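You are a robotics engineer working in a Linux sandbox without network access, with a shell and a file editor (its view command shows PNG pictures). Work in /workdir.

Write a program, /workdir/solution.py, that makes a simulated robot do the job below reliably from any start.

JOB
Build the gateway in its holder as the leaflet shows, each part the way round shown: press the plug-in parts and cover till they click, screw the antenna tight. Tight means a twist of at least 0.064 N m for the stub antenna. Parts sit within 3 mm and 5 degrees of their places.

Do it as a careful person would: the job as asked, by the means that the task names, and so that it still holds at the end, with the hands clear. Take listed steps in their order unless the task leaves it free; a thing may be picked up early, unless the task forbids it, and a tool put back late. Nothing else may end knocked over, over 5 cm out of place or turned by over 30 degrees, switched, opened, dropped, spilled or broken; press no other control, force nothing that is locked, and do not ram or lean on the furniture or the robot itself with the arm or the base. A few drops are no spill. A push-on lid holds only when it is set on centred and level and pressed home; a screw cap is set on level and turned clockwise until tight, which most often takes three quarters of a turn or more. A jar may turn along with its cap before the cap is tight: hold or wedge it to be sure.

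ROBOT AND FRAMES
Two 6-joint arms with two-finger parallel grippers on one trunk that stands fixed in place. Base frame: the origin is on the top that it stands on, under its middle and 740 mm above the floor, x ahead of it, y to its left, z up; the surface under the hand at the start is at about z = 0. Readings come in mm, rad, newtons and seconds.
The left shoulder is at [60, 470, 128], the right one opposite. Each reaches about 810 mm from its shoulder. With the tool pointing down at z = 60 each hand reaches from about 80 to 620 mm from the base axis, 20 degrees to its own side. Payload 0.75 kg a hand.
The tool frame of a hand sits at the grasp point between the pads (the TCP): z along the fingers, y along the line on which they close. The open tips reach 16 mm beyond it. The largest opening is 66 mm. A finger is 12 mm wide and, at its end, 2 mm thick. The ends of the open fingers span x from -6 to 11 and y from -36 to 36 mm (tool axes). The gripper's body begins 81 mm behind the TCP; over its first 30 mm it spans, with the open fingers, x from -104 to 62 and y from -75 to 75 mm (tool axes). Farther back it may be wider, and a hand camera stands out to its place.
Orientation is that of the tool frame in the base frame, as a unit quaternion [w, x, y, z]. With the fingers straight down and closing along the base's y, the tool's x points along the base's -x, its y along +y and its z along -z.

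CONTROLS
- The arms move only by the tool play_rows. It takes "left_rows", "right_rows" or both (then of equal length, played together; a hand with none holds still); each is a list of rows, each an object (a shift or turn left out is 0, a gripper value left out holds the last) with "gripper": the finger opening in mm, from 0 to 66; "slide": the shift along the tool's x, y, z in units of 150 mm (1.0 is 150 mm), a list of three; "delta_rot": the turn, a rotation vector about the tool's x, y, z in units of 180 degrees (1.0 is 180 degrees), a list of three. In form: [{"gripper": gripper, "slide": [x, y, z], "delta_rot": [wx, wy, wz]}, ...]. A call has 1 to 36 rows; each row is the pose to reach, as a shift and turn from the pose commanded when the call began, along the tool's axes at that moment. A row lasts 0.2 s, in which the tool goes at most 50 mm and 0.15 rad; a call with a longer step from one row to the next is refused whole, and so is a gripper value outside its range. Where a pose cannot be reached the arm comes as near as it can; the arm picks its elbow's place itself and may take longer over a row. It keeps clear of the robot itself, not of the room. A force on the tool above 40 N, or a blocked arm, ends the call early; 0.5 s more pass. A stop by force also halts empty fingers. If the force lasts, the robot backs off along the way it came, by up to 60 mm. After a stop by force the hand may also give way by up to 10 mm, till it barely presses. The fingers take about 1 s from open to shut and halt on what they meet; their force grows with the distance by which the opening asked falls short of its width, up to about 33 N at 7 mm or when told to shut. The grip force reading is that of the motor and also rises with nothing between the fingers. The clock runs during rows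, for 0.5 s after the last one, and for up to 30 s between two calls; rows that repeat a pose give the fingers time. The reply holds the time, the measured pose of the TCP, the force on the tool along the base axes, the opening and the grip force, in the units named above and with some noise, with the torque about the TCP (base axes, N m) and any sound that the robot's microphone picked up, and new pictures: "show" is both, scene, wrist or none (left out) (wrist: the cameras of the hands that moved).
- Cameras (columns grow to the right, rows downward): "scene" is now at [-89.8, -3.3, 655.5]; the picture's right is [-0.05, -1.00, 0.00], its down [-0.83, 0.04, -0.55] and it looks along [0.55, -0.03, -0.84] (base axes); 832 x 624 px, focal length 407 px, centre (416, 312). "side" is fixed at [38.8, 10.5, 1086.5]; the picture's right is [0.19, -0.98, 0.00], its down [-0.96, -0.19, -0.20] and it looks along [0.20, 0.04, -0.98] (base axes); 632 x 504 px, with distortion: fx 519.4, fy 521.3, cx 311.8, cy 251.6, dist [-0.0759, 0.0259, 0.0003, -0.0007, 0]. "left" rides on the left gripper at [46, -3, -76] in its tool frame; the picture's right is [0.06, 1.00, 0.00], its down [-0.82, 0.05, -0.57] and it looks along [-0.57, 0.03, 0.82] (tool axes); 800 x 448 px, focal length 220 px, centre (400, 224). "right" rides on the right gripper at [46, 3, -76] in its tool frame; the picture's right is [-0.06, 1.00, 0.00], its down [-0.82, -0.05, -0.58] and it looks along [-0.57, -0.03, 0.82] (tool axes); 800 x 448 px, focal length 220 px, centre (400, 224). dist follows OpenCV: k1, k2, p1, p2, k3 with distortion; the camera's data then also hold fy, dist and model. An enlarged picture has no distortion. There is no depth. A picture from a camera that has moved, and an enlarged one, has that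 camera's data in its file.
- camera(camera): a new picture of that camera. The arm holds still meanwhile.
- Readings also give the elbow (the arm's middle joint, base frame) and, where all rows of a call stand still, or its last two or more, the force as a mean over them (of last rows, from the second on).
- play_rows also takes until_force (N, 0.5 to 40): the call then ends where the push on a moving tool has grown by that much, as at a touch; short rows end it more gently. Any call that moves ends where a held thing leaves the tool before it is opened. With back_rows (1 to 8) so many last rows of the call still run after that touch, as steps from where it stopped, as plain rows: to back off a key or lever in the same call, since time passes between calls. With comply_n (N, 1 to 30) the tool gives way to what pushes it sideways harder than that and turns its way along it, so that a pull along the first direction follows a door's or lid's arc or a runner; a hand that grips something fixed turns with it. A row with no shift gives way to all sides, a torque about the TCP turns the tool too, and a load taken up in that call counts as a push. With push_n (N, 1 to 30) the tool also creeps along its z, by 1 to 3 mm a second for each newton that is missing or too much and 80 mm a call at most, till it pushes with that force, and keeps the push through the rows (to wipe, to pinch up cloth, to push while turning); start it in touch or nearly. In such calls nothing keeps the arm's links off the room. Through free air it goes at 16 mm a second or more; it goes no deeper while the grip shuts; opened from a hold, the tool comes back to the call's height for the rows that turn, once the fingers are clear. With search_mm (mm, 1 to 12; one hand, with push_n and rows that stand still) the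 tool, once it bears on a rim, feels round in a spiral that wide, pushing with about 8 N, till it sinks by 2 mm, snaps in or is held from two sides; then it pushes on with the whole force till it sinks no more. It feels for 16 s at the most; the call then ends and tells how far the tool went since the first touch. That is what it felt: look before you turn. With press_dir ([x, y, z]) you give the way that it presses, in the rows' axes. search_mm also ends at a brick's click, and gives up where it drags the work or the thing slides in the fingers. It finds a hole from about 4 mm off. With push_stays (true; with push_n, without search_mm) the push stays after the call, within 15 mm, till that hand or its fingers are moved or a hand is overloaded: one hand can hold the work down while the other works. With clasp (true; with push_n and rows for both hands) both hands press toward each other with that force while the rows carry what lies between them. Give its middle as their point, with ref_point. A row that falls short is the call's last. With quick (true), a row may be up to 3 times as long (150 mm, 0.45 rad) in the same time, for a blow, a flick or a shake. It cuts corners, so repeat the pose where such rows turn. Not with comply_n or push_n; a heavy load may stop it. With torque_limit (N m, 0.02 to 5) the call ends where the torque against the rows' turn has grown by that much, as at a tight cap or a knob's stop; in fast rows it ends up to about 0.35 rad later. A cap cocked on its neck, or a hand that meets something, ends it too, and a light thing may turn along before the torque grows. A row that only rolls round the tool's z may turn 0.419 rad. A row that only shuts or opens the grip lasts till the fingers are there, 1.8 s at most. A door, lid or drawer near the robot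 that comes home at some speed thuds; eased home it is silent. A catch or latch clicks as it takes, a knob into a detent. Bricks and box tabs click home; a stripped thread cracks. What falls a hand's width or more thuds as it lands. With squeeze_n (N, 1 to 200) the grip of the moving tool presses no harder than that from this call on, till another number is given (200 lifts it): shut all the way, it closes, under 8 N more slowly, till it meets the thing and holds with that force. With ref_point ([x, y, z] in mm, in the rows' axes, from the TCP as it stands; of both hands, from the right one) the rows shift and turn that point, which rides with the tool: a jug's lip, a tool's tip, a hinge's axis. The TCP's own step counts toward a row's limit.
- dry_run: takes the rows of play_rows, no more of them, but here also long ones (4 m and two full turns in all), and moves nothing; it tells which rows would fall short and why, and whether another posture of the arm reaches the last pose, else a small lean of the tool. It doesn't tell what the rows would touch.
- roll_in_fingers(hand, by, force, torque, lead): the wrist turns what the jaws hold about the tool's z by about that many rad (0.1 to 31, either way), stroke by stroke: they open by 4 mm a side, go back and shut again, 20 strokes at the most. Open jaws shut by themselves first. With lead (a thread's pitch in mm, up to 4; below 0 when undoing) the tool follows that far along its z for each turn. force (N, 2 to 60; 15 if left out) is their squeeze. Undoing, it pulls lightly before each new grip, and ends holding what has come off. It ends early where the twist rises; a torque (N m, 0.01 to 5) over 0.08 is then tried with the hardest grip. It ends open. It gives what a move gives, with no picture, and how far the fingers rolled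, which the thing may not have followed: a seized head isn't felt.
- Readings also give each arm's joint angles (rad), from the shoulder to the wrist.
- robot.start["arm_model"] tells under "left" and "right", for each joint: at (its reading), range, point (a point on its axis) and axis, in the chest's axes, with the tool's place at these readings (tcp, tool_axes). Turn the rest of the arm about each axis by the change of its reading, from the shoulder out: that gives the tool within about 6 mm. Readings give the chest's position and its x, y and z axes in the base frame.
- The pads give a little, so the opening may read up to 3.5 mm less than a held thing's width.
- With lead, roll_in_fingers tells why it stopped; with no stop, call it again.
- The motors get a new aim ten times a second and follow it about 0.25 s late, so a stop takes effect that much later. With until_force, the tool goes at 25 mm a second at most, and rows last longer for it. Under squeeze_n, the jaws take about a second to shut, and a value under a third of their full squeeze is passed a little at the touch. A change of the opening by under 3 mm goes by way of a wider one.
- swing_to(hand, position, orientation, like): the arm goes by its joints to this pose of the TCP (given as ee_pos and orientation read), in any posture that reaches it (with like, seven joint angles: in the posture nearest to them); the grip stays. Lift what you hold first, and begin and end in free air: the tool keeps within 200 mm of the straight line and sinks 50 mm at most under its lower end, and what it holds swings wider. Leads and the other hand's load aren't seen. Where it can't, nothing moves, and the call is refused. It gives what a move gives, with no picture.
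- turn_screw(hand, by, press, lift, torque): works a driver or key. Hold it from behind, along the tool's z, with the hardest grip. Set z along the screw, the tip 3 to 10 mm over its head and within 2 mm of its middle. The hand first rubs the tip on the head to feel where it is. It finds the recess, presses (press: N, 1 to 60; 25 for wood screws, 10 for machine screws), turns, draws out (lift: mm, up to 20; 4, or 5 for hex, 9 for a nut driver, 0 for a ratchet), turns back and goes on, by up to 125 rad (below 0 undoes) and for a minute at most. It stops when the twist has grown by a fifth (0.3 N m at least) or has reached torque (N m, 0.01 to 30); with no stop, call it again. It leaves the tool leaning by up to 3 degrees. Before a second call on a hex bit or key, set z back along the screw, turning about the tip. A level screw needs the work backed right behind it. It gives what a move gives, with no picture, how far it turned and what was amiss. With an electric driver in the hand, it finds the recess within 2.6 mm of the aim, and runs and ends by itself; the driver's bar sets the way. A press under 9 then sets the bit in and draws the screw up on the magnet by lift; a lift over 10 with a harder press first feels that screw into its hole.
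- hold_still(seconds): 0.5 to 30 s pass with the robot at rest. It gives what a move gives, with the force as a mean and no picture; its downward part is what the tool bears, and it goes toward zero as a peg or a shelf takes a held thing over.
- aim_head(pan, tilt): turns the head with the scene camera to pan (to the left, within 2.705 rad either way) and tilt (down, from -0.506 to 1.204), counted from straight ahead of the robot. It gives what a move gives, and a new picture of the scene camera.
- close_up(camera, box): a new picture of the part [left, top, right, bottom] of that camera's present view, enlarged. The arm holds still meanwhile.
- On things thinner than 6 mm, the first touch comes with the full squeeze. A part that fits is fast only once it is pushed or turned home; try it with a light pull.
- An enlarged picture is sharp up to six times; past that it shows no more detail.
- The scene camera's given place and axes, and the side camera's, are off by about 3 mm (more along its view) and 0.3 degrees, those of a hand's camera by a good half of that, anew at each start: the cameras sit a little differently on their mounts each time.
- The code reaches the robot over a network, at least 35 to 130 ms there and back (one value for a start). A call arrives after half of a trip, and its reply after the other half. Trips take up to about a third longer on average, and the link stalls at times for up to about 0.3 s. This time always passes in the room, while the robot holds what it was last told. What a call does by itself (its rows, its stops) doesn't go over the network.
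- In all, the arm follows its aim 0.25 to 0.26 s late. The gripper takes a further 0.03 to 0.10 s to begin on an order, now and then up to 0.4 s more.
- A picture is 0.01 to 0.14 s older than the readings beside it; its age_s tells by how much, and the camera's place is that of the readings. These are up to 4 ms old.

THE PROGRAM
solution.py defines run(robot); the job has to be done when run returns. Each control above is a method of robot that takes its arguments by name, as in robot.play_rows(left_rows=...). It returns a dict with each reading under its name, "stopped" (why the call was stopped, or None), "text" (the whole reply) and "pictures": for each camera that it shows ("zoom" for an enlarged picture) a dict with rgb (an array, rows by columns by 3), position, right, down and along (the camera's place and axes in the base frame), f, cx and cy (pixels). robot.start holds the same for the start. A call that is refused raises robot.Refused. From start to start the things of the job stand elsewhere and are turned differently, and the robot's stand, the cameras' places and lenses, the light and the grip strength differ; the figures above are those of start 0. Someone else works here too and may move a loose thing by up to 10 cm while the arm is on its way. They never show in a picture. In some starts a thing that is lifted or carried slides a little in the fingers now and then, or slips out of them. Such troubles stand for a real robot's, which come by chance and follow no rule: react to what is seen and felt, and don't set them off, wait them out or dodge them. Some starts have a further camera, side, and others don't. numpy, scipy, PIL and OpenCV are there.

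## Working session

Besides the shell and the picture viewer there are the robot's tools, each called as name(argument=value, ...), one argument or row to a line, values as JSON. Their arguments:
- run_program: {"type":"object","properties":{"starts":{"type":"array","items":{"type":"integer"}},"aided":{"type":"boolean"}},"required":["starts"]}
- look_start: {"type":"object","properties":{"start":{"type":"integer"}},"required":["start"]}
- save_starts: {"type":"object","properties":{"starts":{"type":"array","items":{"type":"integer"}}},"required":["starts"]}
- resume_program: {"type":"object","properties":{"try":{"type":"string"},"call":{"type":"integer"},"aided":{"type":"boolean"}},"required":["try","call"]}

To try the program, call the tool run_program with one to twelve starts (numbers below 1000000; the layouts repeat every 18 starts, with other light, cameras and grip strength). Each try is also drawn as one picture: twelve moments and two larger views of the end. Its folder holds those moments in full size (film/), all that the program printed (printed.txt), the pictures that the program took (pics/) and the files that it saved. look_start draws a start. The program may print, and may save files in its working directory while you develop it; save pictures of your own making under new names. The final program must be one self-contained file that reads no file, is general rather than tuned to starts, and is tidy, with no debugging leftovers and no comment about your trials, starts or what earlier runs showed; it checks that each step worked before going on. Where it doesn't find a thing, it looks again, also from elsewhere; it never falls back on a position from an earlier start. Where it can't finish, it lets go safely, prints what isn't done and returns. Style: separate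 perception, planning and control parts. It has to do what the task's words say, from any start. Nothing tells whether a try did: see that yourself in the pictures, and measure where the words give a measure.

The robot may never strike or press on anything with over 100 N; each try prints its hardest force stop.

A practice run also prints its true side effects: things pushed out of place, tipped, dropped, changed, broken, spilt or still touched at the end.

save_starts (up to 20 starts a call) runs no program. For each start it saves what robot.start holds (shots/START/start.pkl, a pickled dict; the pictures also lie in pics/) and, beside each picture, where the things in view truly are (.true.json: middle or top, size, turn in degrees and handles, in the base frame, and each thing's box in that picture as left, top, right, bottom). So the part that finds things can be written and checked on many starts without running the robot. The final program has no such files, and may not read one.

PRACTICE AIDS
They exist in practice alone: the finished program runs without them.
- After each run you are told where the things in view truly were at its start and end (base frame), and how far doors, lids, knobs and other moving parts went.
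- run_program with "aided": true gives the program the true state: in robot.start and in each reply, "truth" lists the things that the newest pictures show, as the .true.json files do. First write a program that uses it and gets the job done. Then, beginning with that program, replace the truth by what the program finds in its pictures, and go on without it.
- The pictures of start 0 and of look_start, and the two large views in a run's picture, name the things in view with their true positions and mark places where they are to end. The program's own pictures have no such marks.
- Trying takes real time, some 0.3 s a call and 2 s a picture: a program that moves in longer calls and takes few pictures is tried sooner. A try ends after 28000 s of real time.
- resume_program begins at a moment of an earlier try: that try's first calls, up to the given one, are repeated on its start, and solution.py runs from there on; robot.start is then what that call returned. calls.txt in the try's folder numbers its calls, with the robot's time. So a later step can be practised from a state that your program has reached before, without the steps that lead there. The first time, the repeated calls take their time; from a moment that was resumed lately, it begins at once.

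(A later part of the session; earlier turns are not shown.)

```bash
cd /workdir; cat src/e_find.py; cat src/f_eyes.py
```

```text
# ======================================================================================
# Perception: finding things
# ======================================================================================

TOP_SHADES, SIDE_SHADES = (0.7, 0.9, 1.15), (0.35, 0.55, 0.85)
PALETTE = {TABLE: (0.6, 0.8, 1.0, 1.2), MAT: (0.6, 0.8, 1.0, 1.2), BLACK: (0.7, 1.2), SLATE: (0.85, 1.15),
           LIGHT: (0.7, 0.9, 1.2), BLUE: (0.9, 1.15), GREEN: (0.5, 0.75, 1.1), YELLOW: (0.45, 0.7, 1.05),
           ORANGE: (0.45, 0.7, 1.05), PURPLE: (0.6, 1.0)}


def mismatch(picture_tones, colour, shades):
    """Squared distance of each pixel's tone from the nearest shade of a colour. A strong colour may also gleam."""
    colours = list(np.outer(shades, colour)) + [np.multiply(colour, 0.75) + 35] * int(np.ptp(colour) > 65)
    return np.min([np.sum((picture_tones - tone) ** 2, axis=-1) for tone in tones(colours)], axis=0)


def nearest_colour(colours):
    picture_tones = tones(colours)
    return np.argmin([mismatch(picture_tones, colour, shades) for colour, shades in PALETTE.items()], axis=0)


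class ColourMap:
    """The table from above, as one mask for each colour of the palette."""

    CELL, CORNER, CELLS = 2.0, np.array([-90.0, -640.0]), (430, 620)

    def __init__(self, view, radius=math.inf):
        cells = np.moveaxis(np.indices(self.CELLS), 0, -1)
        self.points = np.dstack([self.CORNER + cells * self.CELL, np.full(self.CELLS, 10.0)])
        self.view, pixels = view, view.project(self.points)
        shown = view.shows(pixels, 1) & (np.linalg.norm(self.points - view.pose[:3, 3], axis=-1) < radius)
        labels = np.where(shown, nearest_colour(view.sample(pixels)), -1)
        self.masks = {colour: labels == number for number, colour in enumerate(PALETTE)}
        self.bare = self.masks[TABLE].copy()

    def explain(self, model, place, wholly):
        """Takes the colours of a known thing off the map; with wholly, all that its outline covers."""
        hits = Hits(self.view, [(model, place)], self.view.project(self.points[::2, ::2]).reshape(-1, 2))
        labels = np.where(hits.thing == 0, nearest_colour(np.nan_to_num(hits.colour)), -1)
        labels = np.kron(labels.reshape(self.points[::2, ::2].shape[:2]), np.ones((2, 2), int))
        for number, colour in enumerate(PALETTE):
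            own = labels >= 0 if wholly or colour in (BLACK, SLATE, LIGHT) else labels == number
            self.masks[colour] &= cv2.dilate(own.astype(np.uint8), np.ones((7, 7), np.uint8)) == 0

    def spots(self, kind, count):
        """The places whose colours best suit a kind of thing."""
        spread = max(kind.size[:2].max(), 0.7 * kind.size[2]) / self.CELL / 2.4
        score = np.ones(self.CELLS, np.float32)
        for colour, area in kind.areas.items():
            mask = self.masks[colour].astype(np.float32)
            near, around = (cv2.GaussianBlur(mask, (0, 0), s) * 2 * math.pi * (s * self.CELL) ** 2 / area
                            for s in (spread, 2.5 * spread))
            score *= near / (near + 0.5) / (1 + (around / 4) ** 2)
        spots = []
        for _ in range(count):
            cell = np.unravel_index(score.argmax(), score.shape)
            if score[cell] < 0.15 ** len(kind.areas):
                break
            middle = self.view.on_level(self.view.project(self.points[cell]), 3 + kind.middle[2])
            spots.append(np.r_[middle[:2], 3.0])
            cv2.circle(score, (int(cell[1]), int(cell[0])), int(2.2 * spread), 0, -1)
        return spots

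    def is_bare(self, spot, radius):
        return self.bare[np.linalg.norm(self.points[..., :2] - spot[:2], axis=-1) < radius].mean() > 0.97


class Patch:
    """A coarse cut-out of a view, in which a model is slid about to where its colours fit best.

    Other things hide the model where they are nearer than its centre by the margin; elsewhere they are its ground.
    """

    HALF, LIMIT = 22, 0.12

    def __init__(self, view, centre, span, leeway, others, margin=0.0):
        self.view, self.centre = view, view.project(centre)
        depth = max(apply(inverse(view.pose), centre)[2], 30.0)
        scale = view.focal / depth
        self.step = 0.56 * span * scale / self.HALF
        self.leeway = int(leeway * scale / self.step) + 1
        pixels = self.grid(self.HALF + self.leeway)
        blur = 0.25 * self.step * np.array([(-1, -1), (-1, 1), (1, -1), (1, 1)])
        self.tones = tones(np.mean([view.sample(pixels + offset) for offset in blur], axis=0))
        hits = Hits(view, others, pixels.reshape(-1, 2))
        self.usable = view.shows(pixels) & (hits.depth.reshape(pixels.shape[:2]) > depth - margin)
        self.ground = np.minimum(*(mismatch(self.tones, colour, PALETTE[colour]) for colour in (TABLE, MAT)))
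        behind = np.nan_to_num(hits.colour).reshape(self.tones.shape)
        for step in itertools.product((-1, 0, 1), repeat=2):
            colours = np.roll(behind, step, (0, 1))
            alike = np.min([np.sum((self.tones - tones(colours * shade)) ** 2, axis=-1) for shade in TOP_SHADES], axis=0)
            self.ground = np.where(colours.any(axis=-1), np.minimum(self.ground, alike), self.ground)
        self.gains = {}

    def grid(self, half):
        steps = np.arange(-half, half + 1) * self.step
        return self.centre + np.stack(np.meshgrid(steps, steps), axis=-1)

    def gain(self, colour, on_top):
        """How much better than the bare ground a colour explains each pixel, from -1 to 1."""
        if (colour, on_top) not in self.gains:
            own = mismatch(self.tones, colour, TOP_SHADES if on_top else SIDE_SHADES)
            gain = np.exp(-own / self.LIMIT) - np.exp(-self.ground / self.LIMIT * 2)
            self.gains[colour, on_top] = (gain * self.usable).astype(np.float32)
        return self.gains[colour, on_top]

    def scores(self, model, place):
        """The summed gain of a model for every shift, and the number of cells that it covers."""
        pixels = self.grid(self.HALF)
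        hits = Hits(self.view, [(model, place)], pixels.reshape(-1, 2))
        colours = list({solid.colour for solid in model.solids} - {None})
        numbers = np.array([colours.index(s.colour) if s.colour else -1 for s in model.solids] + [-1])[hits.solid]
        total = np.zeros((2 * self.leeway + 1,) * 2, np.float32)
        for (number, colour), on_top in itertools.product(enumerate(colours), (True, False)):
            mask = (numbers == number) & ((hits.normal[:, 2] > 0.6) == on_top)
            if mask.any():
                mask = mask.reshape(pixels.shape[:2]).astype(np.float32)
                total += cv2.matchTemplate(self.gain(colour, on_top), mask, cv2.TM_CCORR)
        return total, max(int(np.sum(numbers >= 0)), 1)

    def slide(self, kind, place):
        """The gain at the best level shift of a thing, and its pose there."""
        total, _ = self.scores(kind.model, place)
        row, column = np.unravel_index(total.argmax(), total.shape)
        middle = apply(place, kind.middle)
        pixel = self.view.project(middle) + (np.array([column, row]) - self.leeway) * self.step
        return float(total[row, column]), shift(*(self.view.on_level(pixel, middle[2]) - middle)) @ place


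class Sighting:
    """A fitted pose of a thing, and how well its edges and its colours agree with the view."""

    def __init__(self, view, kind, start, others, height_doubt, rough=True, may_lean=False):
        tilt_doubt = 10.0 if kind.small or may_lean else 1.5
        scale = view.focal / np.linalg.norm(apply(start, kind.middle) - view.pose[:3, 3])
        reach = int(np.clip(0.07 * kind.span * scale, 4, 18))
        fit = Fit(kind.model, [(view, others)], start, stiffness((20, 20, height_doubt), (tilt_doubt, tilt_doubt, 15)),
                  (reach, (reach + 5) // 2, 4, 3) if rough else (4, 3),
                  spacing=float(np.clip(kind.span * scale / 45, 2.5, 7)))
        patch = Patch(view, apply(fit.pose, kind.middle), kind.span, 0, others)
        total, cells = patch.scores(kind.model, fit.pose)
        self.pose, self.edges, self.fill = kind.tidied(fit.pose), fit.score, float(total.max()) / cells
        self.merit = fit.support * fit.score ** 2 * math.sqrt(max(self.fill, 0.0))
        self.sure = self.edges > 0.55 and self.fill > 0.12


def resting_poses(kind, spot):
    """Every way in which a thing may lie at a spot, in steps of a turn fine enough to start a fit."""
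    places = []
    for rest in kind.rests:
        round_from_above = kind.axis is not None and abs(rest[2, kind.axis]) > 0.9
        period = 1 if round_from_above else kind.period if rest[2, 2] > 0.9 else 360
        places += [kind.resting(rest, yaw, spot) for yaw in np.arange(0, period, 15 if kind.small else 10)]
    return places


def twins(view, kind, place):
    """The other poses in which a box shows the same outline: turned over, or mirrored in depth."""
    middle = apply(place, kind.middle)
    sight = unit(middle - view.pose[:3, 3])
    mirrored = pose((np.eye(3) - 2 * np.outer(sight, sight)) @ place[:3, :3] * (1, 1, -1), middle) @ shift(*-kind.middle)
    return [mirrored] + [start @ kind.turned(axis, 180) for start in (place, mirrored) for axis in "xyz"]


def brought_forward(view, kind, place, supports):
    """The pose on the same line of sight at which a thing is clear of the supports, and rests on them."""
    points = apply(inverse(view.pose) @ place, kind.skin)
    sunk = float(np.max(points[:, 2] - Hits(view, supports, view.pixels(points)).depth, initial=0.0))
    middle = apply(place, kind.middle)
    return shift(*((view.pose[:3, 3] - middle) * sunk / max(apply(inverse(view.pose), middle)[2], 30.0))) @ place


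def leanings(kind, place):
    """Poses in which a thing is tipped from this one to all sides."""
    middle = apply(place, kind.middle)
    return [swung(place, middle, about("z", yaw)[:3, 0] * tilt)
            for yaw in range(0, 360, 45) for tilt in ((0.35, 0.7) if kind.small else (0.21, 0.45))]


def tippings(view, kind, place):
    """A pose and, for a small part, the same tipped to four sides about its end that is nearest the camera."""
    corners = apply(place, kind.corners)
    distances = np.linalg.norm(corners - view.pose[:3, 3], axis=1)
    pivot = corners[distances < distances.min() + 0.25 * kind.span].mean(0)
    turns = [view.pose[:3, axis] * angle for axis in (0, 1) for angle in (-0.17, 0.17)] if kind.small else []
    return [place] + [swung(place, pivot, vector) for vector in turns]


def best_fit(view, kind, starts, others, weights, prior=None):
    return max((Fit(kind.model, [(view, others)], start, weights, (14, 8, 5, 3), prior, spacing=4.0) for start in starts),
               key=lambda fit: fit.support * fit.score)


def recognise(view, kind, guesses, leeway, others=(), supports=(), height_doubt=3.0):
    """The best sighting of a thing, starting from some guessed poses that may be leeway mm off.

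    supports are those of the other things on which it may have come to lie. Where the view leaves open which end
    is its top, the first guess decides.
    """
    patch = Patch(view, apply(guesses[0], kind.middle), kind.span, leeway, others, 70.0 if supports else 0.0)

    def best_from(places, may_lean=False):
        starts, sightings = [], []
        for _, place in sorted((patch.slide(kind, place) for place in places), key=lambda entry: -entry[0]):
            if len(starts) < 4 and all(apart(place, start)[1] > (10 if may_lean else 20) for start in starts):
                starts.append(place)
        for start in starts:
            sightings.append(Sighting(view, kind, start, others, height_doubt, may_lean=may_lean))
            raised = brought_forward(view, kind, start, supports)
            if raised[2, 3] > start[2, 3] + 3:
                sightings.append(Sighting(view, kind, raised, others, height_doubt, may_lean=True))
        return max(sightings, key=rank)

    def rank(sighting):
        return sighting.merit * (1.0 + 0.08 * sighting.pose[:3, 2] @ guesses[0][:3, 2])

    best = best_from(guesses)
    if best.edges < 0.7 and best.fill > 0.05 and supports:
        best = max(best, best_from(leanings(kind, best.pose), may_lean=True), key=rank)
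    if kind.small and len(guesses) > 1:
        best = max([best] + [Sighting(view, kind, twin, others, height_doubt, rough=False)
                             for twin in twins(view, kind, best.pose)], key=rank)
    return best


# ======================================================================================
# Perception: taking pictures for a purpose
# ======================================================================================


class Eyes:
    """The scene camera and the two hand cameras."""

    def __init__(self, robot):
        self.robot = robot
        pictures = robot.start["pictures"]
        self.balance = {name: white_balance(picture) for name, picture in pictures.items()}
        self.lenses = {name: View(picture) for name, picture in pictures.items()}
        self.mounts = {}

    def whole(self, camera, camera_pose=None):
        return View(self.robot.camera(camera=camera)["pictures"][camera], self.balance[camera], camera_pose)

    def close_up(self, camera, points, camera_pose=None, most=6.0):
        """An enlarged view that holds the given points."""
        lens = self.lenses[camera]
        pixels = lens.pixels(apply(inverse(lens.pose if camera_pose is None else camera_pose), points))
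        low, high = np.clip(pixels.min(0), 0, lens.size), np.clip(pixels.max(0), 0, lens.size)
        half = lens.size / 2 * np.clip(((high - low) / lens.size).max(), 1 / most, 1)
        if half[0] > 0.45 * lens.size[0]:
            return self.whole(camera, camera_pose)
        middle = np.clip((low + high) / 2, half, lens.size - half)
        box = [int(round(side)) for side in np.r_[middle - half, middle + half]]
        return View(self.robot.close_up(camera=camera, box=box)["pictures"]["zoom"], self.balance[camera], camera_pose)

    def find_mount(self, arm):
        """Works out where a hand's camera sits from how it sees the fingers. The arm is still where it began."""
        told = inverse(arm.reading) @ self.lenses[arm.side].pose
        fingers = finger_model(arm.gap)
        tips = around(FINGERTIP, (12, arm.gap / 2 + 10, 12))
        sights = [(View(self.robot.start["pictures"][arm.side], self.balance[arm.side], told), ()),
                  (self.close_up(arm.side, tips, told), ())]
        rough = Fit(fingers, sights[:1], np.eye(4), stiffness(3, 0.2), (12, 8, 5, 3), up=-UP)
        fit = Fit(fingers, sights, rough.pose, stiffness(3, 0.2), (5, 3), prior=np.eye(4), up=-UP)
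        self.mounts[arm.side] = inverse(fit.pose) @ told

    def from_hand(self, arm, points=None, most=6.0):
        """A view of a hand's camera, and the fingers that stand in it."""
        tool = arm.tool
        camera_pose = tool @ self.mounts[arm.side]
        view = self.whole(arm.side, camera_pose) if points is None else self.close_up(arm.side, points, camera_pose, most)
        return view, [(finger_model(arm.gap), tool)]

    def lying(self, arm, thing, things):
        """The pose of a loose thing under a hand, or None if it is not there."""
        kind, middle, leeway = thing.kind, thing.middle, 18
        view, fingers = self.from_hand(arm, around(middle, np.r_[[0.4 * kind.span + leeway] * 2, kind.size[2] / 2]))
        others = fingers + placed(things, without=thing)
        guesses = [thing.pose] + (resting_poses(kind, np.r_[middle[:2], kind.lowest(thing.pose)]) if kind.small else [])
        sighting = recognise(view, kind, guesses, leeway, others, supports_near(middle, kind, things, thing), 8.0)
        fit = best_fit(view, kind, tippings(view, kind, sighting.pose), others, stiffness(8, 6))
        edges = max(sighting.edges, fit.score)
        return kind.tidied(fit.pose) if edges > 0.55 and sighting.fill > (0.12 if edges < 0.72 else 0.0) else None

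    def again(self, arm, kind, place, others=()):
        """The fit of a thing that a hand's camera saw a moment ago."""
        view, fingers = self.from_hand(arm, apply(place, around(kind.middle, kind.size / 2 + 7)))
        return best_fit(view, kind, tippings(view, kind, place), fingers + list(others), stiffness(3, 3), place)

    def held(self, arm, kind, in_tool):
        """The fit of a part in the fingers, starting from its expected pose in the tool's frame."""
        expected = arm.tool @ in_tool
        view, fingers = self.from_hand(arm, apply(expected, around(kind.middle, kind.size / 2 + 7)))
        weights = stiffness((3, 0.7, 3), (2, 8, 2), arm.tool)
        starts = tippings(view, kind, expected) + [Sighting(view, kind, expected, fingers, 3.0).pose]
        fit = best_fit(view, kind, starts, fingers, weights, expected)
        if fit.score < 0.5:
            pads, (across, closing, along) = apply(arm.tool, FINGERTIP - (0, 0, 3)), arm.tool[:3, :3].T
            starts = [shift(*(across * x + along * z)) @ swung(expected, pads, closing * angle)
                      for angle in np.linspace(-1, 1, 7) * (1.0 if kind.small else 0.4)
                      for x, z in ((0, 0), (0, 4), (-4, 1), (4, 1))]
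            fit = best_fit(view, kind, starts + [fit.pose], fingers, weights)
        return fit

    def fixed(self, arm, kind, place, load=(), leeway=0):
        """The fit of a thing whose true pose is known, as a hand's camera shows it."""
        view, fingers = self.from_hand(arm, apply(place, around(kind.middle, kind.size / 2 + 4 + leeway)))
        others = fingers + list(load)
        starts = [place]
        if leeway:
            starts.append(Patch(view, apply(place, kind.middle), kind.span, leeway, others).slide(kind, place)[1])
        weights = stiffness(leeway + 2, 3 if leeway else 0.7)
        reaches = (20, 12, 7, 4, 3) if leeway else (7, 4, 3)
        return max((Fit(kind.model, [(view, others)], start, weights, reaches, prior=place) for start in starts),
                   key=lambda fit: fit.support)


def around(point, reach):
    """The corners of a box about a point."""
    return point + np.array(list(itertools.product((-1, 1), repeat=3))) * reach


def placed(things, without=None):
    return [(thing.kind.model, thing.pose) for thing in things if thing.pose is not None and thing is not without]


def supports_near(spot, kind, things, without=None):
    """The known things on which a thing seen at a spot may be lying."""
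    near = [thing for thing in things if thing.pose is not None and thing.kind is not LEAFLET and thing is not without
            and np.linalg.norm((thing.middle - spot)[:2]) < (thing.kind.span + kind.span) / 2 + 30]
    return placed(thing for thing in near if thing.fitted or not (thing.kind.small and kind.small))


def levelled(view, kind, place):
    """A big thing's pose, laid flat on the table and still in the same line of sight."""
    middle = view.on_level(view.project(apply(place, kind.middle)), kind.middle[2])
    return kind.resting(np.eye(4), heading(place[:3, 0]), np.r_[middle[:2], 0.0])


class Search:
    """Looks for lost things in what one camera shows."""

    def __init__(self, view, close_up, things, fixtures, radius=math.inf):
        self.view, self.close_up, self.things, self.fixtures = view, close_up, things, fixtures
        self.map = ColourMap(view, radius)
        for model, place in fixtures:
            self.map.explain(model, place, wholly=True)
        for thing in things:
            if thing.pose is not None:
                self.map.explain(thing.kind.model, thing.pose, wholly=thing.kind is LEAFLET)

    def find(self, thing):
        """Sets a thing's pose from the best sighting at the likely spots, if there is a sure one."""
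        kind, found, best = thing.kind, None, 0.0
        spots = [(spot, 25 if kind.small else 55) for spot in self.map.spots(kind, 4)]
        if thing.lost_at is not None:
            below = self.view.on_level(self.view.project(np.r_[thing.lost_at[:2], min(thing.lost_at[2], 45)]), 3.0)
            if self.view.shows(self.view.project(below), 10):
                spots.insert(min(len(spots), 1), (below, 55))
        for spot, leeway in spots:
            view, sighting = self.leaflet(spot) if kind is LEAFLET else self.part(kind, spot, leeway)
            if sighting.sure and sighting.edges > best and self.is_credible(thing, sighting.pose):
                flat = not kind.small and lean(sighting.pose[:3, 2]) < 4 and kind.lowest(sighting.pose) < 12
                found = levelled(view, kind, sighting.pose) if flat or kind is LEAFLET else sighting.pose
                best = sighting.edges
            if best > 0.78 or (found is not None and kind is LEAFLET):
                break
        if found is not None:
            thing.pose = found
            self.map.explain(kind.model, found, wholly=kind is LEAFLET)

    def part(self, kind, spot, leeway):
        view = self.close_up(around(spot + UP * kind.middle[2], np.r_[[0.4 * kind.span + leeway] * 2, 0]))
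        others = placed(self.things) + self.fixtures
        return view, recognise(view, kind, resting_poses(kind, spot), leeway, others, supports_near(spot, kind, self.things))

    def leaflet(self, spot):
        for leeway in (200, 60):
            facing = heading(spot) - 90
            guesses = [LEAFLET.resting(np.eye(4), facing + yaw, spot) for yaw in range(-45, 46, 5)]
            sighting = recognise(self.view, LEAFLET, guesses, leeway)
            spot = np.r_[apply(sighting.pose, LEAFLET.middle)[:2], 0.0]
        return self.view, sighting

    def is_taken(self, kind, place):
        """Whether a known thing of the same sort is already there."""
        return any(np.linalg.norm(thing.middle - apply(place, kind.middle)) < 9
                   for thing in self.things if thing.pose is not None and thing.kind.small and kind.small)

    def is_credible(self, thing, place):
        """Whether a thing can be there: nothing else is, and it has not twice been sought there in vain."""
        middle = apply(place, thing.kind.middle)
        return not self.is_taken(thing.kind, place) and sum(np.linalg.norm(middle - p) < 8 for p in thing.not_at) < 2
```

```bash
cd /workdir; cat src/h_arm.py; cat dev/probe.py; cat dev/f8.py; cat dev/lib.py
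```

```text
# ======================================================================================
# Control
# ======================================================================================


class Setback(Exception):
    """A step did not work out; the job goes on from a safe state."""


def eased(start, end, shares):
    return [start + (end - start) * share for share in shares]


def row(slide, rotation, gap=None):
    fingers = {} if gap is None else {"gripper": float(np.clip(gap, 0, 66))}
    return {"slide": (slide / 150).tolist(), "delta_rot": (rotation / math.pi).tolist(), **fingers}


class Arm:
    """One arm with soft joints.

    Its readings differ from what the cameras show by small joint offsets and a shift of its base, which the hand's
    camera measures. Each joint also trails its command by an amount that depends on the way it last moved.
    """

    RUN_UP = 0.008
    STIFFNESS = np.array([70, 235, 220, 77, 45, 11]) * 1000.0
    USUAL_ERRORS = np.array([0.02, 0.015, 0.015, 0.025, 0.04, 0.05, 4, 4, 0.5])

    def __init__(self, robot, side):
        self.robot, self.side = robot, side
        chest = pose(np.array(robot.start["chest axes"], float).T, robot.start["chest position"])
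        self.chain = Chain(robot.start["arm_model"][side], chest)
        self.offsets, self.base_shift, self.calibrated = np.zeros(6), np.zeros(3), False
        self.trims, self.clicked = np.zeros((2, 6)), False
        self.note(robot.start)
        self.command, self.goal, self.in_step = self.joints, self.joints, False

    def note(self, reply):
        w, x, y, z = reply[self.side + "_orientation"]
        self.reading = pose(Rotation.from_quat([x, y, z, w]).as_matrix(), reply[self.side + "_ee_pos"])
        self.joints = self.chain.joints_for(self.reading)
        self.gap, self.force = float(reply[self.side + "_finger_gap"]), np.array(reply[self.side + "_wrist_force"])
        sounds = " ".join(line for line in reply.get("text", "").splitlines() if line.startswith("heard"))
        self.reply, self.clicked = reply, self.clicked or "snap" in sounds or "click" in sounds

    def tool_at(self, joints):
        """The true pose of the tool at some joint readings."""
        return shift(*self.base_shift) @ self.chain.tool_at(joints + self.offsets)

    @property
    def tool(self):
        return self.tool_at(self.joints)

    def aim(self, tool):
        """The joint readings at which the tool truly has this pose."""
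        return self.chain.joints_for(shift(*-self.base_shift) @ tool) - self.offsets

    def reaches(self, joints):
        within = np.all((joints > Chain.LOW - Chain.RESERVE) & (joints < Chain.HIGH + Chain.RESERVE))
        return bool(within and joints[2] + self.offsets[2] > 0.1)

    def calibrate(self, tool):
        """Takes this for the tool's present true pose, and explains it by the least errors."""
        causes = np.c_[self.chain.jacobian(self.joints), np.eye(6)[:, :3]] * self.USUAL_ERRORS
        self.base_shift = (np.linalg.pinv(causes) @ difference(tool, self.reading) * self.USUAL_ERRORS)[6:]
        self.offsets = (self.aim(tool) + self.offsets - self.joints + math.pi) % (2 * math.pi) - math.pi
        self.calibrated = True

    def lead(self, joints, sense=0):
        """How far the command must lie beyond joints that arrive in the given senses; 0 pushes neither way."""
        radius = np.linalg.norm((self.chain.tool_at(joints)[:3, 3] - self.chain.shoulder)[:2])
        sag = np.array([0, -0.04 * radius, -10.5, 0, 0, 0]) / 1000
        friction = np.array([4.5, 0.027 * radius, 7.5, 2.5, 2.5, 4.5]) / 1000
        return sag + sense * friction + (self.trims[0] * (1 - sense) + self.trims[1] * (1 + sense)) / 2

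    def is_refused(self, path, last):
        """Asks the robot whether it would fall short of any of the last joints of a path, to keep clear of itself."""
        origin, rows, vector = inverse(self.chain.tool_at(self.command)), [], np.zeros(3)
        for joints in path:
            step = origin @ self.chain.tool_at(joints)
            short = turn_vector(step)
            vector = min(short, short - 2 * math.pi * unit(short), key=lambda option: np.linalg.norm(option - vector))
            rows.append(row(step[:3, 3], vector))
        short = re.search(r"fall short: row (?:\d+, )*(\d+)", self.robot.dry_run(**{self.side + "_rows": rows})["text"])
        return short is not None and int(short.group(1)) > len(rows) - last

    def play(self, commands, gap=None, quick=False, **options):
        """Sends joint commands as rows, with more rows between those that lie too far apart."""
        longest, widest = (130, 0.42) if quick else (45, 0.14)
        rows, last = [], self.command
        for command in commands:
            distance, angle = apart(self.chain.tool_at(last), self.chain.tool_at(command))
            angle = max(math.radians(angle), np.abs(command - last).max())
            rows += list(np.linspace(last, command, int(max(distance / longest, angle / widest)) + 2)[1:])
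            last = command
        for first in range(0, len(rows), 36):
            origin = inverse(self.chain.tool_at(self.command))
            steps = [origin @ self.chain.tool_at(command) for command in rows[first:first + 36]]
            steps = [row(step[:3, 3], turn_vector(step), gap) for step in steps]
            self.note(self.robot.play_rows(**{self.side + "_rows": steps}, **({"quick": True} if quick else {}), **options))
            self.command = rows[first:first + 36][-1]
            if self.reply["stopped"] or "out of reach" in self.reply["text"]:
                self.lose_step()
                raise Setback(f"the {self.side} arm was stopped: {self.reply['stopped'] or 'out of reach'}")

    def lose_step(self):
        """After the robot has moved by itself, its command is only roughly known."""
        self.goal, self.in_step = self.joints, False
        self.command = self.joints + self.lead(self.joints)

    def get_in_step(self):
        """Gives an absolute command, so that the rows' origin is known exactly. The hand must be in free air."""
        if not self.in_step:
            command = self.joints + self.lead(self.joints)
            place = self.chain.tool_at(command)
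            x, y, z, w = Rotation.from_matrix(place[:3, :3]).as_quat()
            self.note(self.robot.swing_to(hand=self.side, position=place[:3, 3].tolist(), orientation=[w, x, y, z],
                                          like=self.reply[self.side + "_joint angles"]))
            self.command, self.goal, self.in_step = command, self.joints, True

    def commands_along(self, path):
        """Commands that take the joints along a path in which each keeps to one sense."""
        change = path[-1] - self.goal
        sense, self.goal = np.sign(change) * (np.abs(change) > 0.001), path[-1]
        return [joints + self.lead(joints, sense) for joints in path]

    def travel(self, waypoints, gap=None, stride=55.0):
        """Goes quickly by way of joint waypoints, starting and ending gently."""
        self.get_in_step()
        corners = np.array([self.goal] + list(waypoints))
        lengths = np.abs(np.diff(corners, axis=0)) * (500, 450, 350, 200, 220, 160)
        marks = np.r_[0, np.cumsum(np.linalg.norm(lengths, axis=1) + 1e-6)]
        shares = np.linspace(0, 1, int(marks[-1] / stride) + 4)[1:]
        shares = (shares + shares ** 2 * (3 - 2 * shares)) / 2
        path = np.array([np.interp(shares * marks[-1], marks, column) for column in corners.T]).T
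        commands = [command for joints in path for command in self.commands_along([joints])]
        self.play(commands + commands[-1:], gap, quick=True)

    def line(self, tool, stride):
        """Joints along the straight line from the last goal toward a pose, as far as the arm reaches."""
        start, path = self.tool_at(self.goal), [self.goal]
        step = difference(tool, start)
        count = int(max(np.linalg.norm(step[:3]) / stride, np.linalg.norm(step[3:]) / 0.1)) + 1
        for share in np.linspace(0, 1, count + 1)[1:]:
            joints = self.aim(nudged(start, step * share))
            if np.abs(joints - path[-1]).max() > 0.6 or not self.reaches(joints):
                break
            path.append(joints)
        return path[1:] or path

    def glide(self, tool, gap=None, stride=12.0):
        commands = self.commands_along(self.line(tool, stride))
        self.play(commands[:-1] + eased(([self.command] + commands)[-2], commands[-1], (0.6, 0.88, 1)), gap)

    def settle(self, tool, onward, tolerance, gap=None):
        """Comes to rest exactly at a pose, each time by the same short run-up in the sense in which it is to go on."""
        goal, path = self.aim(tool), self.line(tool, 12)
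        if np.abs(path[-1] - goal).max() > 0.01:
            raise Setback(f"the {self.side} arm cannot reach that far")
        sense = np.where(self.aim(shift(*onward) @ tool) > goal - 0.0005, 1, -1)
        command = goal + self.lead(goal, sense)
        swing = self.lead(goal, sense) - self.lead(goal, -sense) + sense * self.RUN_UP
        rows = self.commands_along(path)[:-1]
        for attempt in range(10):
            self.play(rows + [command - swing * share for share in (1, 1, 0.5, 0)], gap)
            command, rows = command + np.clip(goal - self.joints, -0.008, 0.008) / (attempt + 1.3), []
            if self.miss(tool) < tolerance * (1 + 0.02 * attempt ** 2):
                break
        side = (sense > 0).astype(int), np.arange(6)
        self.trims[side] = np.clip(self.trims[side] + 0.7 * (command - goal - self.lead(goal, sense)), -0.012, 0.012)
        self.goal = goal

    def miss(self, tool):
        """How far the fingertips are from where this pose has them; their height counts less."""
        step = difference(self.tool @ shift(*FINGERTIP), tool @ shift(*FINGERTIP))
        return float(np.linalg.norm(step * (1, 1, 0.4, 20, 20, 20)))

    def set_gap(self, gap):
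        """Moves the fingers once the arm has stopped pushing, since their motion would shake it onward."""
        self.relax()
        self.play([self.command], gap)

    def relax(self):
        """Stops pushing on whatever the hand touches."""
        self.goal = self.joints
        self.play(eased(self.command, self.joints + self.lead(self.joints), (0.5, 1)))

    def descend(self, tool, beyond=2.0):
        """Goes down in short steps to a pose, and on beyond it, till the hand is borne or something clicks."""
        height, least = self.tool[2, 3] - tool[2, 3], math.inf
        while height > -beyond and not self.clicked:
            before, height = self.tool[2, 3], max(height - 3, -beyond)
            self.glide(shift(z=height) @ tool, stride=3)
            least = min(least, self.force[2])
            stuck = before - self.tool[2, 3] < 1.2 and self.tool[2, 3] - tool[2, 3] > height + 3.5
            if stuck or self.force[2] > min(least + 9, 20):
                return

    def load(self, point, force):
        """How far to wind the joints up to push a point of the tool's frame straight down.

        A mere lower aim would also push sideways, since the joints differ in stiffness.
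        """
        return -force * self.chain.jacobian(self.joints, point)[2] / self.STIFFNESS

    def bear(self, tool, point, force, radius=0.0):
        """Bears down with the hand at its present height over a pose. With a radius, it rubs twice round that pose."""
        over = shift(z=self.tool[2, 3] - tool[2, 3]) @ tool
        angles = np.linspace(0, 4 * math.pi, 17 if radius else 0)
        radii = radius * np.minimum(1, np.minimum(angles / (2 * math.pi) + 0.5, 4 * math.pi - angles))
        commands = [command for a, r in zip(angles, radii)
                    for command in self.commands_along([self.aim(shift(r * math.cos(a), r * math.sin(a)) @ over)])]
        self.goal = self.aim(shift(z=4) @ over)
        commands = np.array(commands + self.commands_along([self.aim(over)])) + self.load(point, force)
        self.play(eased(self.command, commands[0], (0.5,)) + list(commands))

    def centre(self, tool, point, force, tries=6):
        """Bears down lightly and leans the hand harder and harder toward a pose, till it has slid over it."""
        beyond = np.zeros(3)
        for _ in range(tries):
            error = (apply(tool, point) - apply(self.tool, point)) * (1, 1, 0)
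            if self.clicked or np.linalg.norm(error) < 0.7:
                return
            beyond = unit(error) * (max(beyond @ unit(error), 0) + min(np.linalg.norm(error), 1.5))
            self.goal = self.joints
            target = self.aim(shift(*(beyond + UP * (self.tool[2, 3] - tool[2, 3]))) @ tool)
            self.play(eased(self.command, self.commands_along([target])[0] + self.load(point, force), (0.5, 1)))

    def roll(self, angle, gap=None, **options):
        """Turns the wrist's last joint alone to an angle."""
        step = np.r_[np.zeros(5), angle - self.goal[5]]
        self.goal = self.goal + step
        self.play([self.command + step], gap, **options)

    def twist(self, angle):
        """Turns on to an angle in short steps, and gives the mean torque that the wrist reports about its axis."""
        torques = []
        for step in np.linspace(self.goal[5], angle, 7)[1:]:
            self.roll(step)
            torques.append(-np.dot(self.reply[self.side + "_torque"], self.tool[:3, 2]))
        return float(np.mean(torques))

    def screw(self, opening, torque):
        """Turns what stands between the open fingers clockwise till it bears this torque. Tells whether it does.

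        Each stroke runs the thread down with a light squeeze and ends with a firm one, under which the pads slip
        well before the thread can strip. The wrist's own friction is measured with open fingers.
        """
        self.roll(-2.6, quick=True)
        self.roll(-2.4)
        friction = self.twist(-1.8)
        try:
            for _ in range(8):
                self.play([self.command], 0, squeeze_n=11)
                self.roll(2.0)
                self.play([self.command] * 3, 0, squeeze_n=32)
                borne = self.twist(2.6) - friction
                self.set_gap(opening)
                if borne > torque:
                    return True
                self.roll(-2.4, quick=True)
            return False
        finally:
            self.play([self.command], opening, squeeze_n=200)




# ---- development probe (not part of the final program) ----
import time as _time, re
from PIL import Image as _Image
np.set_printoptions(precision=1, suppress=True, linewidth=200)
_S = dict(n=0, job=None, t0=_time.time())
def _v(a, p=1): return '[' + ' '.join('%.*f' % (p, x) for x in a) + ']'
def _d(step): return _v(step[:3]) + _v(np.degrees(step[3:]))
def _now():
    j = _S['job']; return '%5.1f' % max(a.reply['time_s'] for a in j.arms) if j else ''
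def _say(*a): print(_now(), *a, flush=True)
def _over(view, m, T, others, name):
    e = Edges(view, m, T, others, 4); im = np.clip(view.smooth, 0, 255).astype(np.uint8)
    if len(e.points):
        u = view.project(apply(T, e.points)); f, s = e.search(T, 3); r, _ = e.misfit(T, f)
        for a, ss, rr in zip(u, s, r):
            cv2.circle(im, tuple(int(x) for x in np.round((a - .5) * 16)), 12, (0, 255, 255) if ss > .15 and abs(rr) < 1.5 else (255, 0, 255), -1, cv2.LINE_AA, 4)
    j = _S['job']; arm = min(j.arms, key=lambda a: np.linalg.norm(a.tool[:3, 3] - view.pose[:3, 3]))
    _S.setdefault('rec', []).append(dict(n=_S['n'] + 1, name=name, pic=_S['npic'], cam=view.pose, side=arm.side, balance=j.eyes.balance[arm.side], tool=arm.tool, gap=arm.gap, pose=T, prior=_S.pop('prior', None),
        things=[(t.pose, t.fitted) for t in j.things], hold=j.hold and (j.hold.kind.name, j.hold.in_tool), truth=_S['truth'], offsets=arm.offsets, joints=arm.joints))
    _pickle.dump(_S['rec'], open('rec.pkl', 'wb'))
    _S['n'] += 1; _Image.fromarray(im).save('o%03d_%s.jpg' % (_S['n'], name.replace(' ', '')), quality=88); return 'o%03d' % _S['n']
def _wrap(cls, name):
    def deco(f):
        old = getattr(cls, name); setattr(cls, name, lambda *a, **k: f(old, *a, **k))
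    return deco
@_wrap(Job, '__init__')
def _(old, s, robot): old(s, robot); _S['job'] = s
@_wrap(Eyes, 'from_hand')
def _(old, s, *a, **k): r = old(s, *a, **k); _S['view'] = r; return r
@_wrap(Eyes, 'lying')
def _(old, s, arm, thing, things):
    p0 = _S['prior'] = thing.pose; r = old(s, arm, thing, things); v, f = _S['view']
    _say(' lying', _over(v, thing.kind.model, p0 if r is None else r, f, 'lying' + thing.kind.name), 'LOST' if r is None else _v(apply(r, thing.kind.middle) - apply(p0, thing.kind.middle)) + ' turn %.0f lean %.1f low %.1f' % (apart(r, p0)[1], lean(r[:3, 2]), thing.kind.lowest(r))); return r
@_wrap(Eyes, 'held')
def _(old, s, arm, kind, in_tool):
    _S['prior'] = arm.tool @ in_tool; r = old(s, arm, kind, in_tool); v, f = _S['view']
    _say(' held', _over(v, kind.model, r.pose, f, 'held' + kind.name), '%.2f' % r.score, _d(difference(inverse(arm.tool) @ r.pose, in_tool)), 'gap', arm.gap, _true(kind, r.pose)); return r
@_wrap(Eyes, 'fixed')
def _(old, s, arm, kind, place, load=(), leeway=0):
    _S['prior'] = place; r = old(s, arm, kind, place, load, leeway); v, f = _S['view']
    tip = apply(arm.tool, FINGERTIP); step = difference(r.pose, place); step[:3] = apply(r.pose @ inverse(place), tip) - tip
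    _say(' fixed', _over(v, kind.model, r.pose, f + list(load), 'fixed'), '%.2f n%.0f' % (r.score, r.support), _d(step), 'doubt', _v(r.doubt(), 2)); return r
@_wrap(Arm, 'settle')
def _(old, s, tool, *a, **k):
    n = _S.get('plays', 0); _S['it'] = it = []; q0, c0 = s.joints, s.command; old(s, tool, *a, **k); _S['it'] = None; _say(' settle x%d' % (_S['plays'] - n), _d(difference(s.tool, tool)))
    _S.setdefault('settles', []).append(dict(t=_now(), side=s.side, goal=s.goal, q0=q0, c0=c0, it=it, tol=a[1], J=s.chain.jacobian(s.goal, FINGERTIP), hold=_S['job'].hold is not None)); _pickle.dump(_S['settles'], open('settles.pkl', 'wb'))
@_wrap(Arm, 'play')
def _(old, s, commands, *a, **k):
    _S['plays'] = _S.get('plays', 0) + 1
    r = old(s, commands, *a, **k)
    if _S.get('it') is not None: _S['it'].append((np.array(commands), s.joints))
    return r
@_wrap(Planner, 'plan')
def _(old, s, part, *a, **k):
    t = _time.process_time(); m = old(s, part, *a, **k)
    _say('plan', part.kind.name, _v(part.pose[:3, 3], 0), None if m is None else '%s w%.0f open%.0f tilt%.0f %s cost %.1f' % (m.arm.side, m.grip.width, m.opening, lean(-m.grip.tool[:3, 2]), 'seat' if m.final else 'STAGE' + _v(m.target[:3, 3], 0), m.cost), '%.1fs' % (_time.process_time() - t)); return m
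import pickle as _pickle
class _Spy:
    def __init__(s, robot, start=None, n=0): s._r = robot; s.start = start or robot.start; s.Refused = robot.Refused; _S['calls'] = n; _S['truth'] = s.start.get('truth'); _S['start'] = s.start
    def __getattr__(s, name):
        def f(**k):
            r = getattr(s._r, name)(**k); _S['calls'] += 1
            if r.get('pictures'): _S['truth'] = r.get('truth'); _S['npic'] = _S.get('npic', 0) + 1
            for l in r['text'].split('\n'):
                if not re.match(r'(time_s|left_|right_|chest|head|(left|right) joints allow|truth|stops so far|\[|\{)', l) and l.strip() and name not in ('camera', 'close_up', 'dry_run'): _say('  text:', l[:260])
            return r
        return f
_NAMES = {'cover': 'gateway cover'}
def _true(kind, place):
    """truth of the nearest such thing, against an estimate, both relative to the housing"""
    j = _S['job']; H = [t for t in _S['start'].get('truth') or [] if t['name'] == 'gateway housing']
    T = [t for t in _S['truth'] or [] if t['name'] == _NAMES.get(kind.name, kind.name)]
    if not T or not H: return ''
    H = shift(H[0]['centre'][0] + 1, H[0]['centre'][1], 0) @ about('z', H[0]['yaw'])
    c = apply(H @ inverse(j.holder.pose) @ place, kind.corners); mid = (c.min(0) + c.max(0)) / 2
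    t = min(T, key=lambda t: np.linalg.norm(t['centre'] - mid))
    return 'TRUE-est %s yaw %s tilt %s foot %s' % (_v(t['centre'] - mid), t['yaw'], t['tilt'], t['foot_top_z'][0])
def _save(j):
    st = dict(start=_S['start'], calls=_S['calls'], things=[(t.pose, t.fitted) for t in j.things], snapped=[t.snapped for t in j.things], mounts=j.eyes.mounts, map=j.map,
              arms=[{k: v for k, v in a.__dict__.items() if k not in ('robot', 'chain')} for a in j.arms], working=[a.side for a in j.working])
    st['map'] = j.map.bare; st['start'] = {**st['start'], 'pictures': {n: {**p, 'rgb': p['rgb']} for n, p in st['start']['pictures'].items()}}
    _pickle.dump(st, open('state_%03d.pkl' % _S['calls'], 'wb')); _say('STATE', _S['calls'])
def _load(robot, path):
    st = _pickle.load(open(path, 'rb')); j = Job(_Spy(robot, st['start'], st['calls']))
    for t, (p, f) in zip(j.things, st['things']): t.pose, t.fitted = p, f
    for t, f in zip(j.things, st['snapped']): t.snapped = f
    for a, d in zip(j.arms, st['arms']): a.__dict__.update(d)
    j.eyes.mounts = st['mounts']; j.working = {a for a in j.arms if a.side in st['working']}
    j.map = ColourMap(View(st['start']['pictures']['scene'])); j.map.bare = st['map']; return j
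@_wrap(Job, 'advance')
def _(old, s, part): _save(s); return old(s, part)
_run = run
def run(robot): _run(_Spy(robot))
@_wrap(Job, 'grip')
def _(old, s, part, move):
    r = old(s, part, move); _say(' gripped off by', _v((r.in_tool - inverse(move.grip.tool))[:3, 3]), 'gap', move.arm.gap); return r
def _show(tag):
    j = _S['job']; h = j.hold
    if h: _say(' ' + tag, _d(difference(h.pose, h.move.target)), 'F', _v(h.arm.force), 'click' if h.arm.clicked else '-')
@_wrap(Arm, 'bear')
def _(old, s, tool, point, force, radius=0): old(s, tool, point, force, radius); _show('bear %.0f r%.1f' % (force, radius))
@_wrap(Arm, 'centre')
def _(old, s, *a, **k):
    n = _S['plays']; old(s, *a, **k)
    if _S['plays'] > n: _show('centre x%d' % (_S['plays'] - n))
@_wrap(Arm, 'descend')
def _(old, s, tool, **k): old(s, tool, **k); _say(' descend', _d(difference(s.tool, tool)), 'aim %.1f' % (s.tool_at(s.goal)[2, 3] - tool[2, 3]), 'F', _v(s.force), 'click' if s.clicked else '-')
@_wrap(Planner, 'allows')
def _(old, s, arm, tool, part):
    r = old(s, arm, tool, part); room = s.room(part)
    if not r: _say(' NOT ALLOWED', is_upright(tool), arm.reaches(arm.aim(tool)), room.clearance(GRIPPER_BULK, tool), room.clearance(finger_bulk(round(arm.gap + 2)), tool, -3.0))
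    return r
@_wrap(Job, 'take_bearings')
def _(old, s, arm, *a, **k):
    o = arm.offsets; old(s, arm, *a, **k)
    if arm.offsets is o: _say(' BEARING REJECTED')
@_wrap(Job, 'check')
def _(old, s, arm, part): old(s, arm, part); _say('CHECK', part.kind.name, part.fitted, _true(part.kind, part.pose))
@_wrap(Arm, 'twist')
def _(old, s, a): r = old(s, a); _say(' twist %.3f' % r, 'F', _v(s.force), 'squeeze', s.reply[s.side + '_finger_force'], 'gap', s.gap); return r
@_wrap(Job, 'survey')
def _(old, s, *a):
    old(s, *a); _say('SURVEY', ' | '.join('%s %s' % (t.kind.name[:7], 'MISSING' if t.pose is None else _v(apply(t.pose, t.kind.middle), 0) + (' lean%.0f' % lean(t.pose[:3, 2]) if lean(t.pose[:3, 2]) > 8 else '')) for t in s.things[2:] if not t.fitted))
@_wrap(Eyes, 'again')
def _(old, s, arm, kind, place, others=()):
    _S['prior'] = place; r = old(s, arm, kind, place, others); v, f = _S['view']
    _say(' again', _over(v, kind.model, r.pose, f + list(others), 'again' + kind.name), '%.2f' % r.score, _d(difference(r.pose, place)), _true(kind, r.pose) if r.pose[2, 3] > 14 else ''); return r
from lib import *
import sys
ims=[]
class Fake:
    def __init__(s,n):
        run=glob.glob(f'/workdir/runs/01[12]_start{n}')[0].split('/')[-1]
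        s.P=[loadpic(f) for f,e in runpics(run)]; s.start={'pictures':{'scene':s.P[0]}}; s.n=0
    def camera(s,camera): return {'pictures':{'scene':s.P[0]}}
    def close_up(s,camera,box):
        s.n+=1; F=s.P[0]; c=np.array([box[0]+box[2],box[1]+box[3]])/2; k=832/(box[2]-box[0])
        for z in s.P[1:]:
            kk=z['f']/F['f']; cz=(np.array([416,312])-(z['cx'],z['cy']))/kk+(416,312)
            if np.linalg.norm(cz-c)*kk<170 and .6<kk/k<1.6: return {'pictures':{'zoom':z}}
        z=dict(F); z['rgb']=cv2.resize(F['rgb'][box[1]:box[3],box[0]:box[2]],(832,624),interpolation=cv2.INTER_CUBIC); z['f']=F['f']*k; z['cx']=(416-box[0])*k; z['cy']=(312-box[1])*k
        return {'pictures':{'zoom':z}}
log=[]
old=Search.part
def part(s,kind,spot,leeway):
    v,g=old(s,kind,spot,leeway); log.append((kind,g)); return v,g
Search.part=part
for s in [int(a) for a in sys.argv[1:]] or range(18):
    R=Fake(s); eyes=Eyes(R); V=eyes.whole('scene'); t0=time.time(); log.clear()
    things=[Thing(k) for k in (LEAFLET,HOLDER,BOARD,COVER,ANTENNA,INPUT,RADIO,RELAY,RELAY,CELL,SIGNAL,POWER)]
    stand=stand_model([(60,470,128),(60,-470,128)],V.pose[:3,3])
    S=Search(V,lambda p:eyes.close_up('scene',p),things,[(stand,np.eye(4))]); tr=truth(s); o=[]; im=rgb(V)
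    for th in things:
        S.find(th)
        if th.pose is None: o.append(th.kind.name+' MISSING'); continue
        m=apply(th.pose,th.kind.middle) if th.kind is not LEAFLET else th.pose[:3,3]
        t=min([t for t in tr if KINDS.get(t['name']) is th.kind],key=lambda t:np.linalg.norm(m-t['centre'])); d=np.linalg.norm((m-t['centre'])[:2]); k=th.kind
        dy=(heading(th.pose[:3,0])-t["yaw"]+k.period/2)%k.period-k.period/2
        if d>8 or (k is not ANTENNA and abs(dy)>3) or abs(lean(th.pose[:3,2])-t['tilt'])>4: o.append('%s %s yaw %.0f tilt %.0f/%d'%(k.name,(m-t['centre']).round(),dy,lean(th.pose[:3,2]),t['tilt']))
    print(s,'%.1fs'%(time.time()-t0),R.n,'zooms',o,flush=True)
    print('   ',' | '.join('%s %.2f %.2f'%(k.name[:4],g.edges,g.fill) for k,g in log),flush=True)
import sys; sys.path.insert(0,'/workdir/dev')
from dl import *
import time
for f in sorted(glob.glob('/workdir/src/*.py')): exec(compile(open(f).read(),f,'exec'))
KINDS={'gateway leaflet':LEAFLET,'gateway housing':HOLDER,'main board':BOARD,'gateway cover':COVER,'radio module':RADIO,'input module':INPUT,'relay':RELAY,'backup cell':CELL,'signal terminal':SIGNAL,'power terminal':POWER,'stub antenna':ANTENNA}
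def rgb(view): return np.clip(view.smooth,0,255).astype(np.uint8)
def overlay(view,m,T,others=(),scale=1,crop=False,spacing=3,im=None,text=None):
    e=Edges(view,m,T,others,spacing); im=rgb(view) if im is None else im
    if scale!=1: im=cv2.resize(im,None,fx=scale,fy=scale,interpolation=cv2.INTER_CUBIC)
    if len(e.points)==0: return im
    u=view.project(apply(T,e.points)); f,s=e.search(T,3); r,_=e.misfit(T,f)
    for a,ss,rr in zip(u,s,r):
        cv2.circle(im,tuple(np.round((a*scale-.5)*16).astype(int)),8,(0,255,255) if ss>.15 and abs(rr)<1.5 else (255,0,255),-1,cv2.LINE_AA,4)
    if crop:
        lo=np.maximum((u.min(0)-15)*scale,0).astype(int); hi=((u.max(0)+15)*scale).astype(int); im=im[lo[1]:hi[1],lo[0]:hi[0]].copy()
    if text: cv2.putText(im,text,(2,11),0,.4,(255,255,255),1,cv2.LINE_AA)
    return im
def tile(ims,out,W=1600):
    rows=[];cur=[];w=0
    for im in ims:
        if w+im.shape[1]>W and cur: rows.append(cur);cur=[];w=0
        cur.append(im); w+=im.shape[1]
    rows.append(cur); H=sum(max(i.shape[0] for i in r) for r in rows)
    S=np.zeros((H,max(sum(i.shape[1] for i in r) for r in rows),3),np.uint8); y=0
    for r in rows:
        x=0
        for im in r: S[y:y+im.shape[0],x:x+im.shape[1]]=im; x+=im.shape[1]
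        y+=max(i.shape[0] for i in r)
    Image.fromarray(S).save(out)
```

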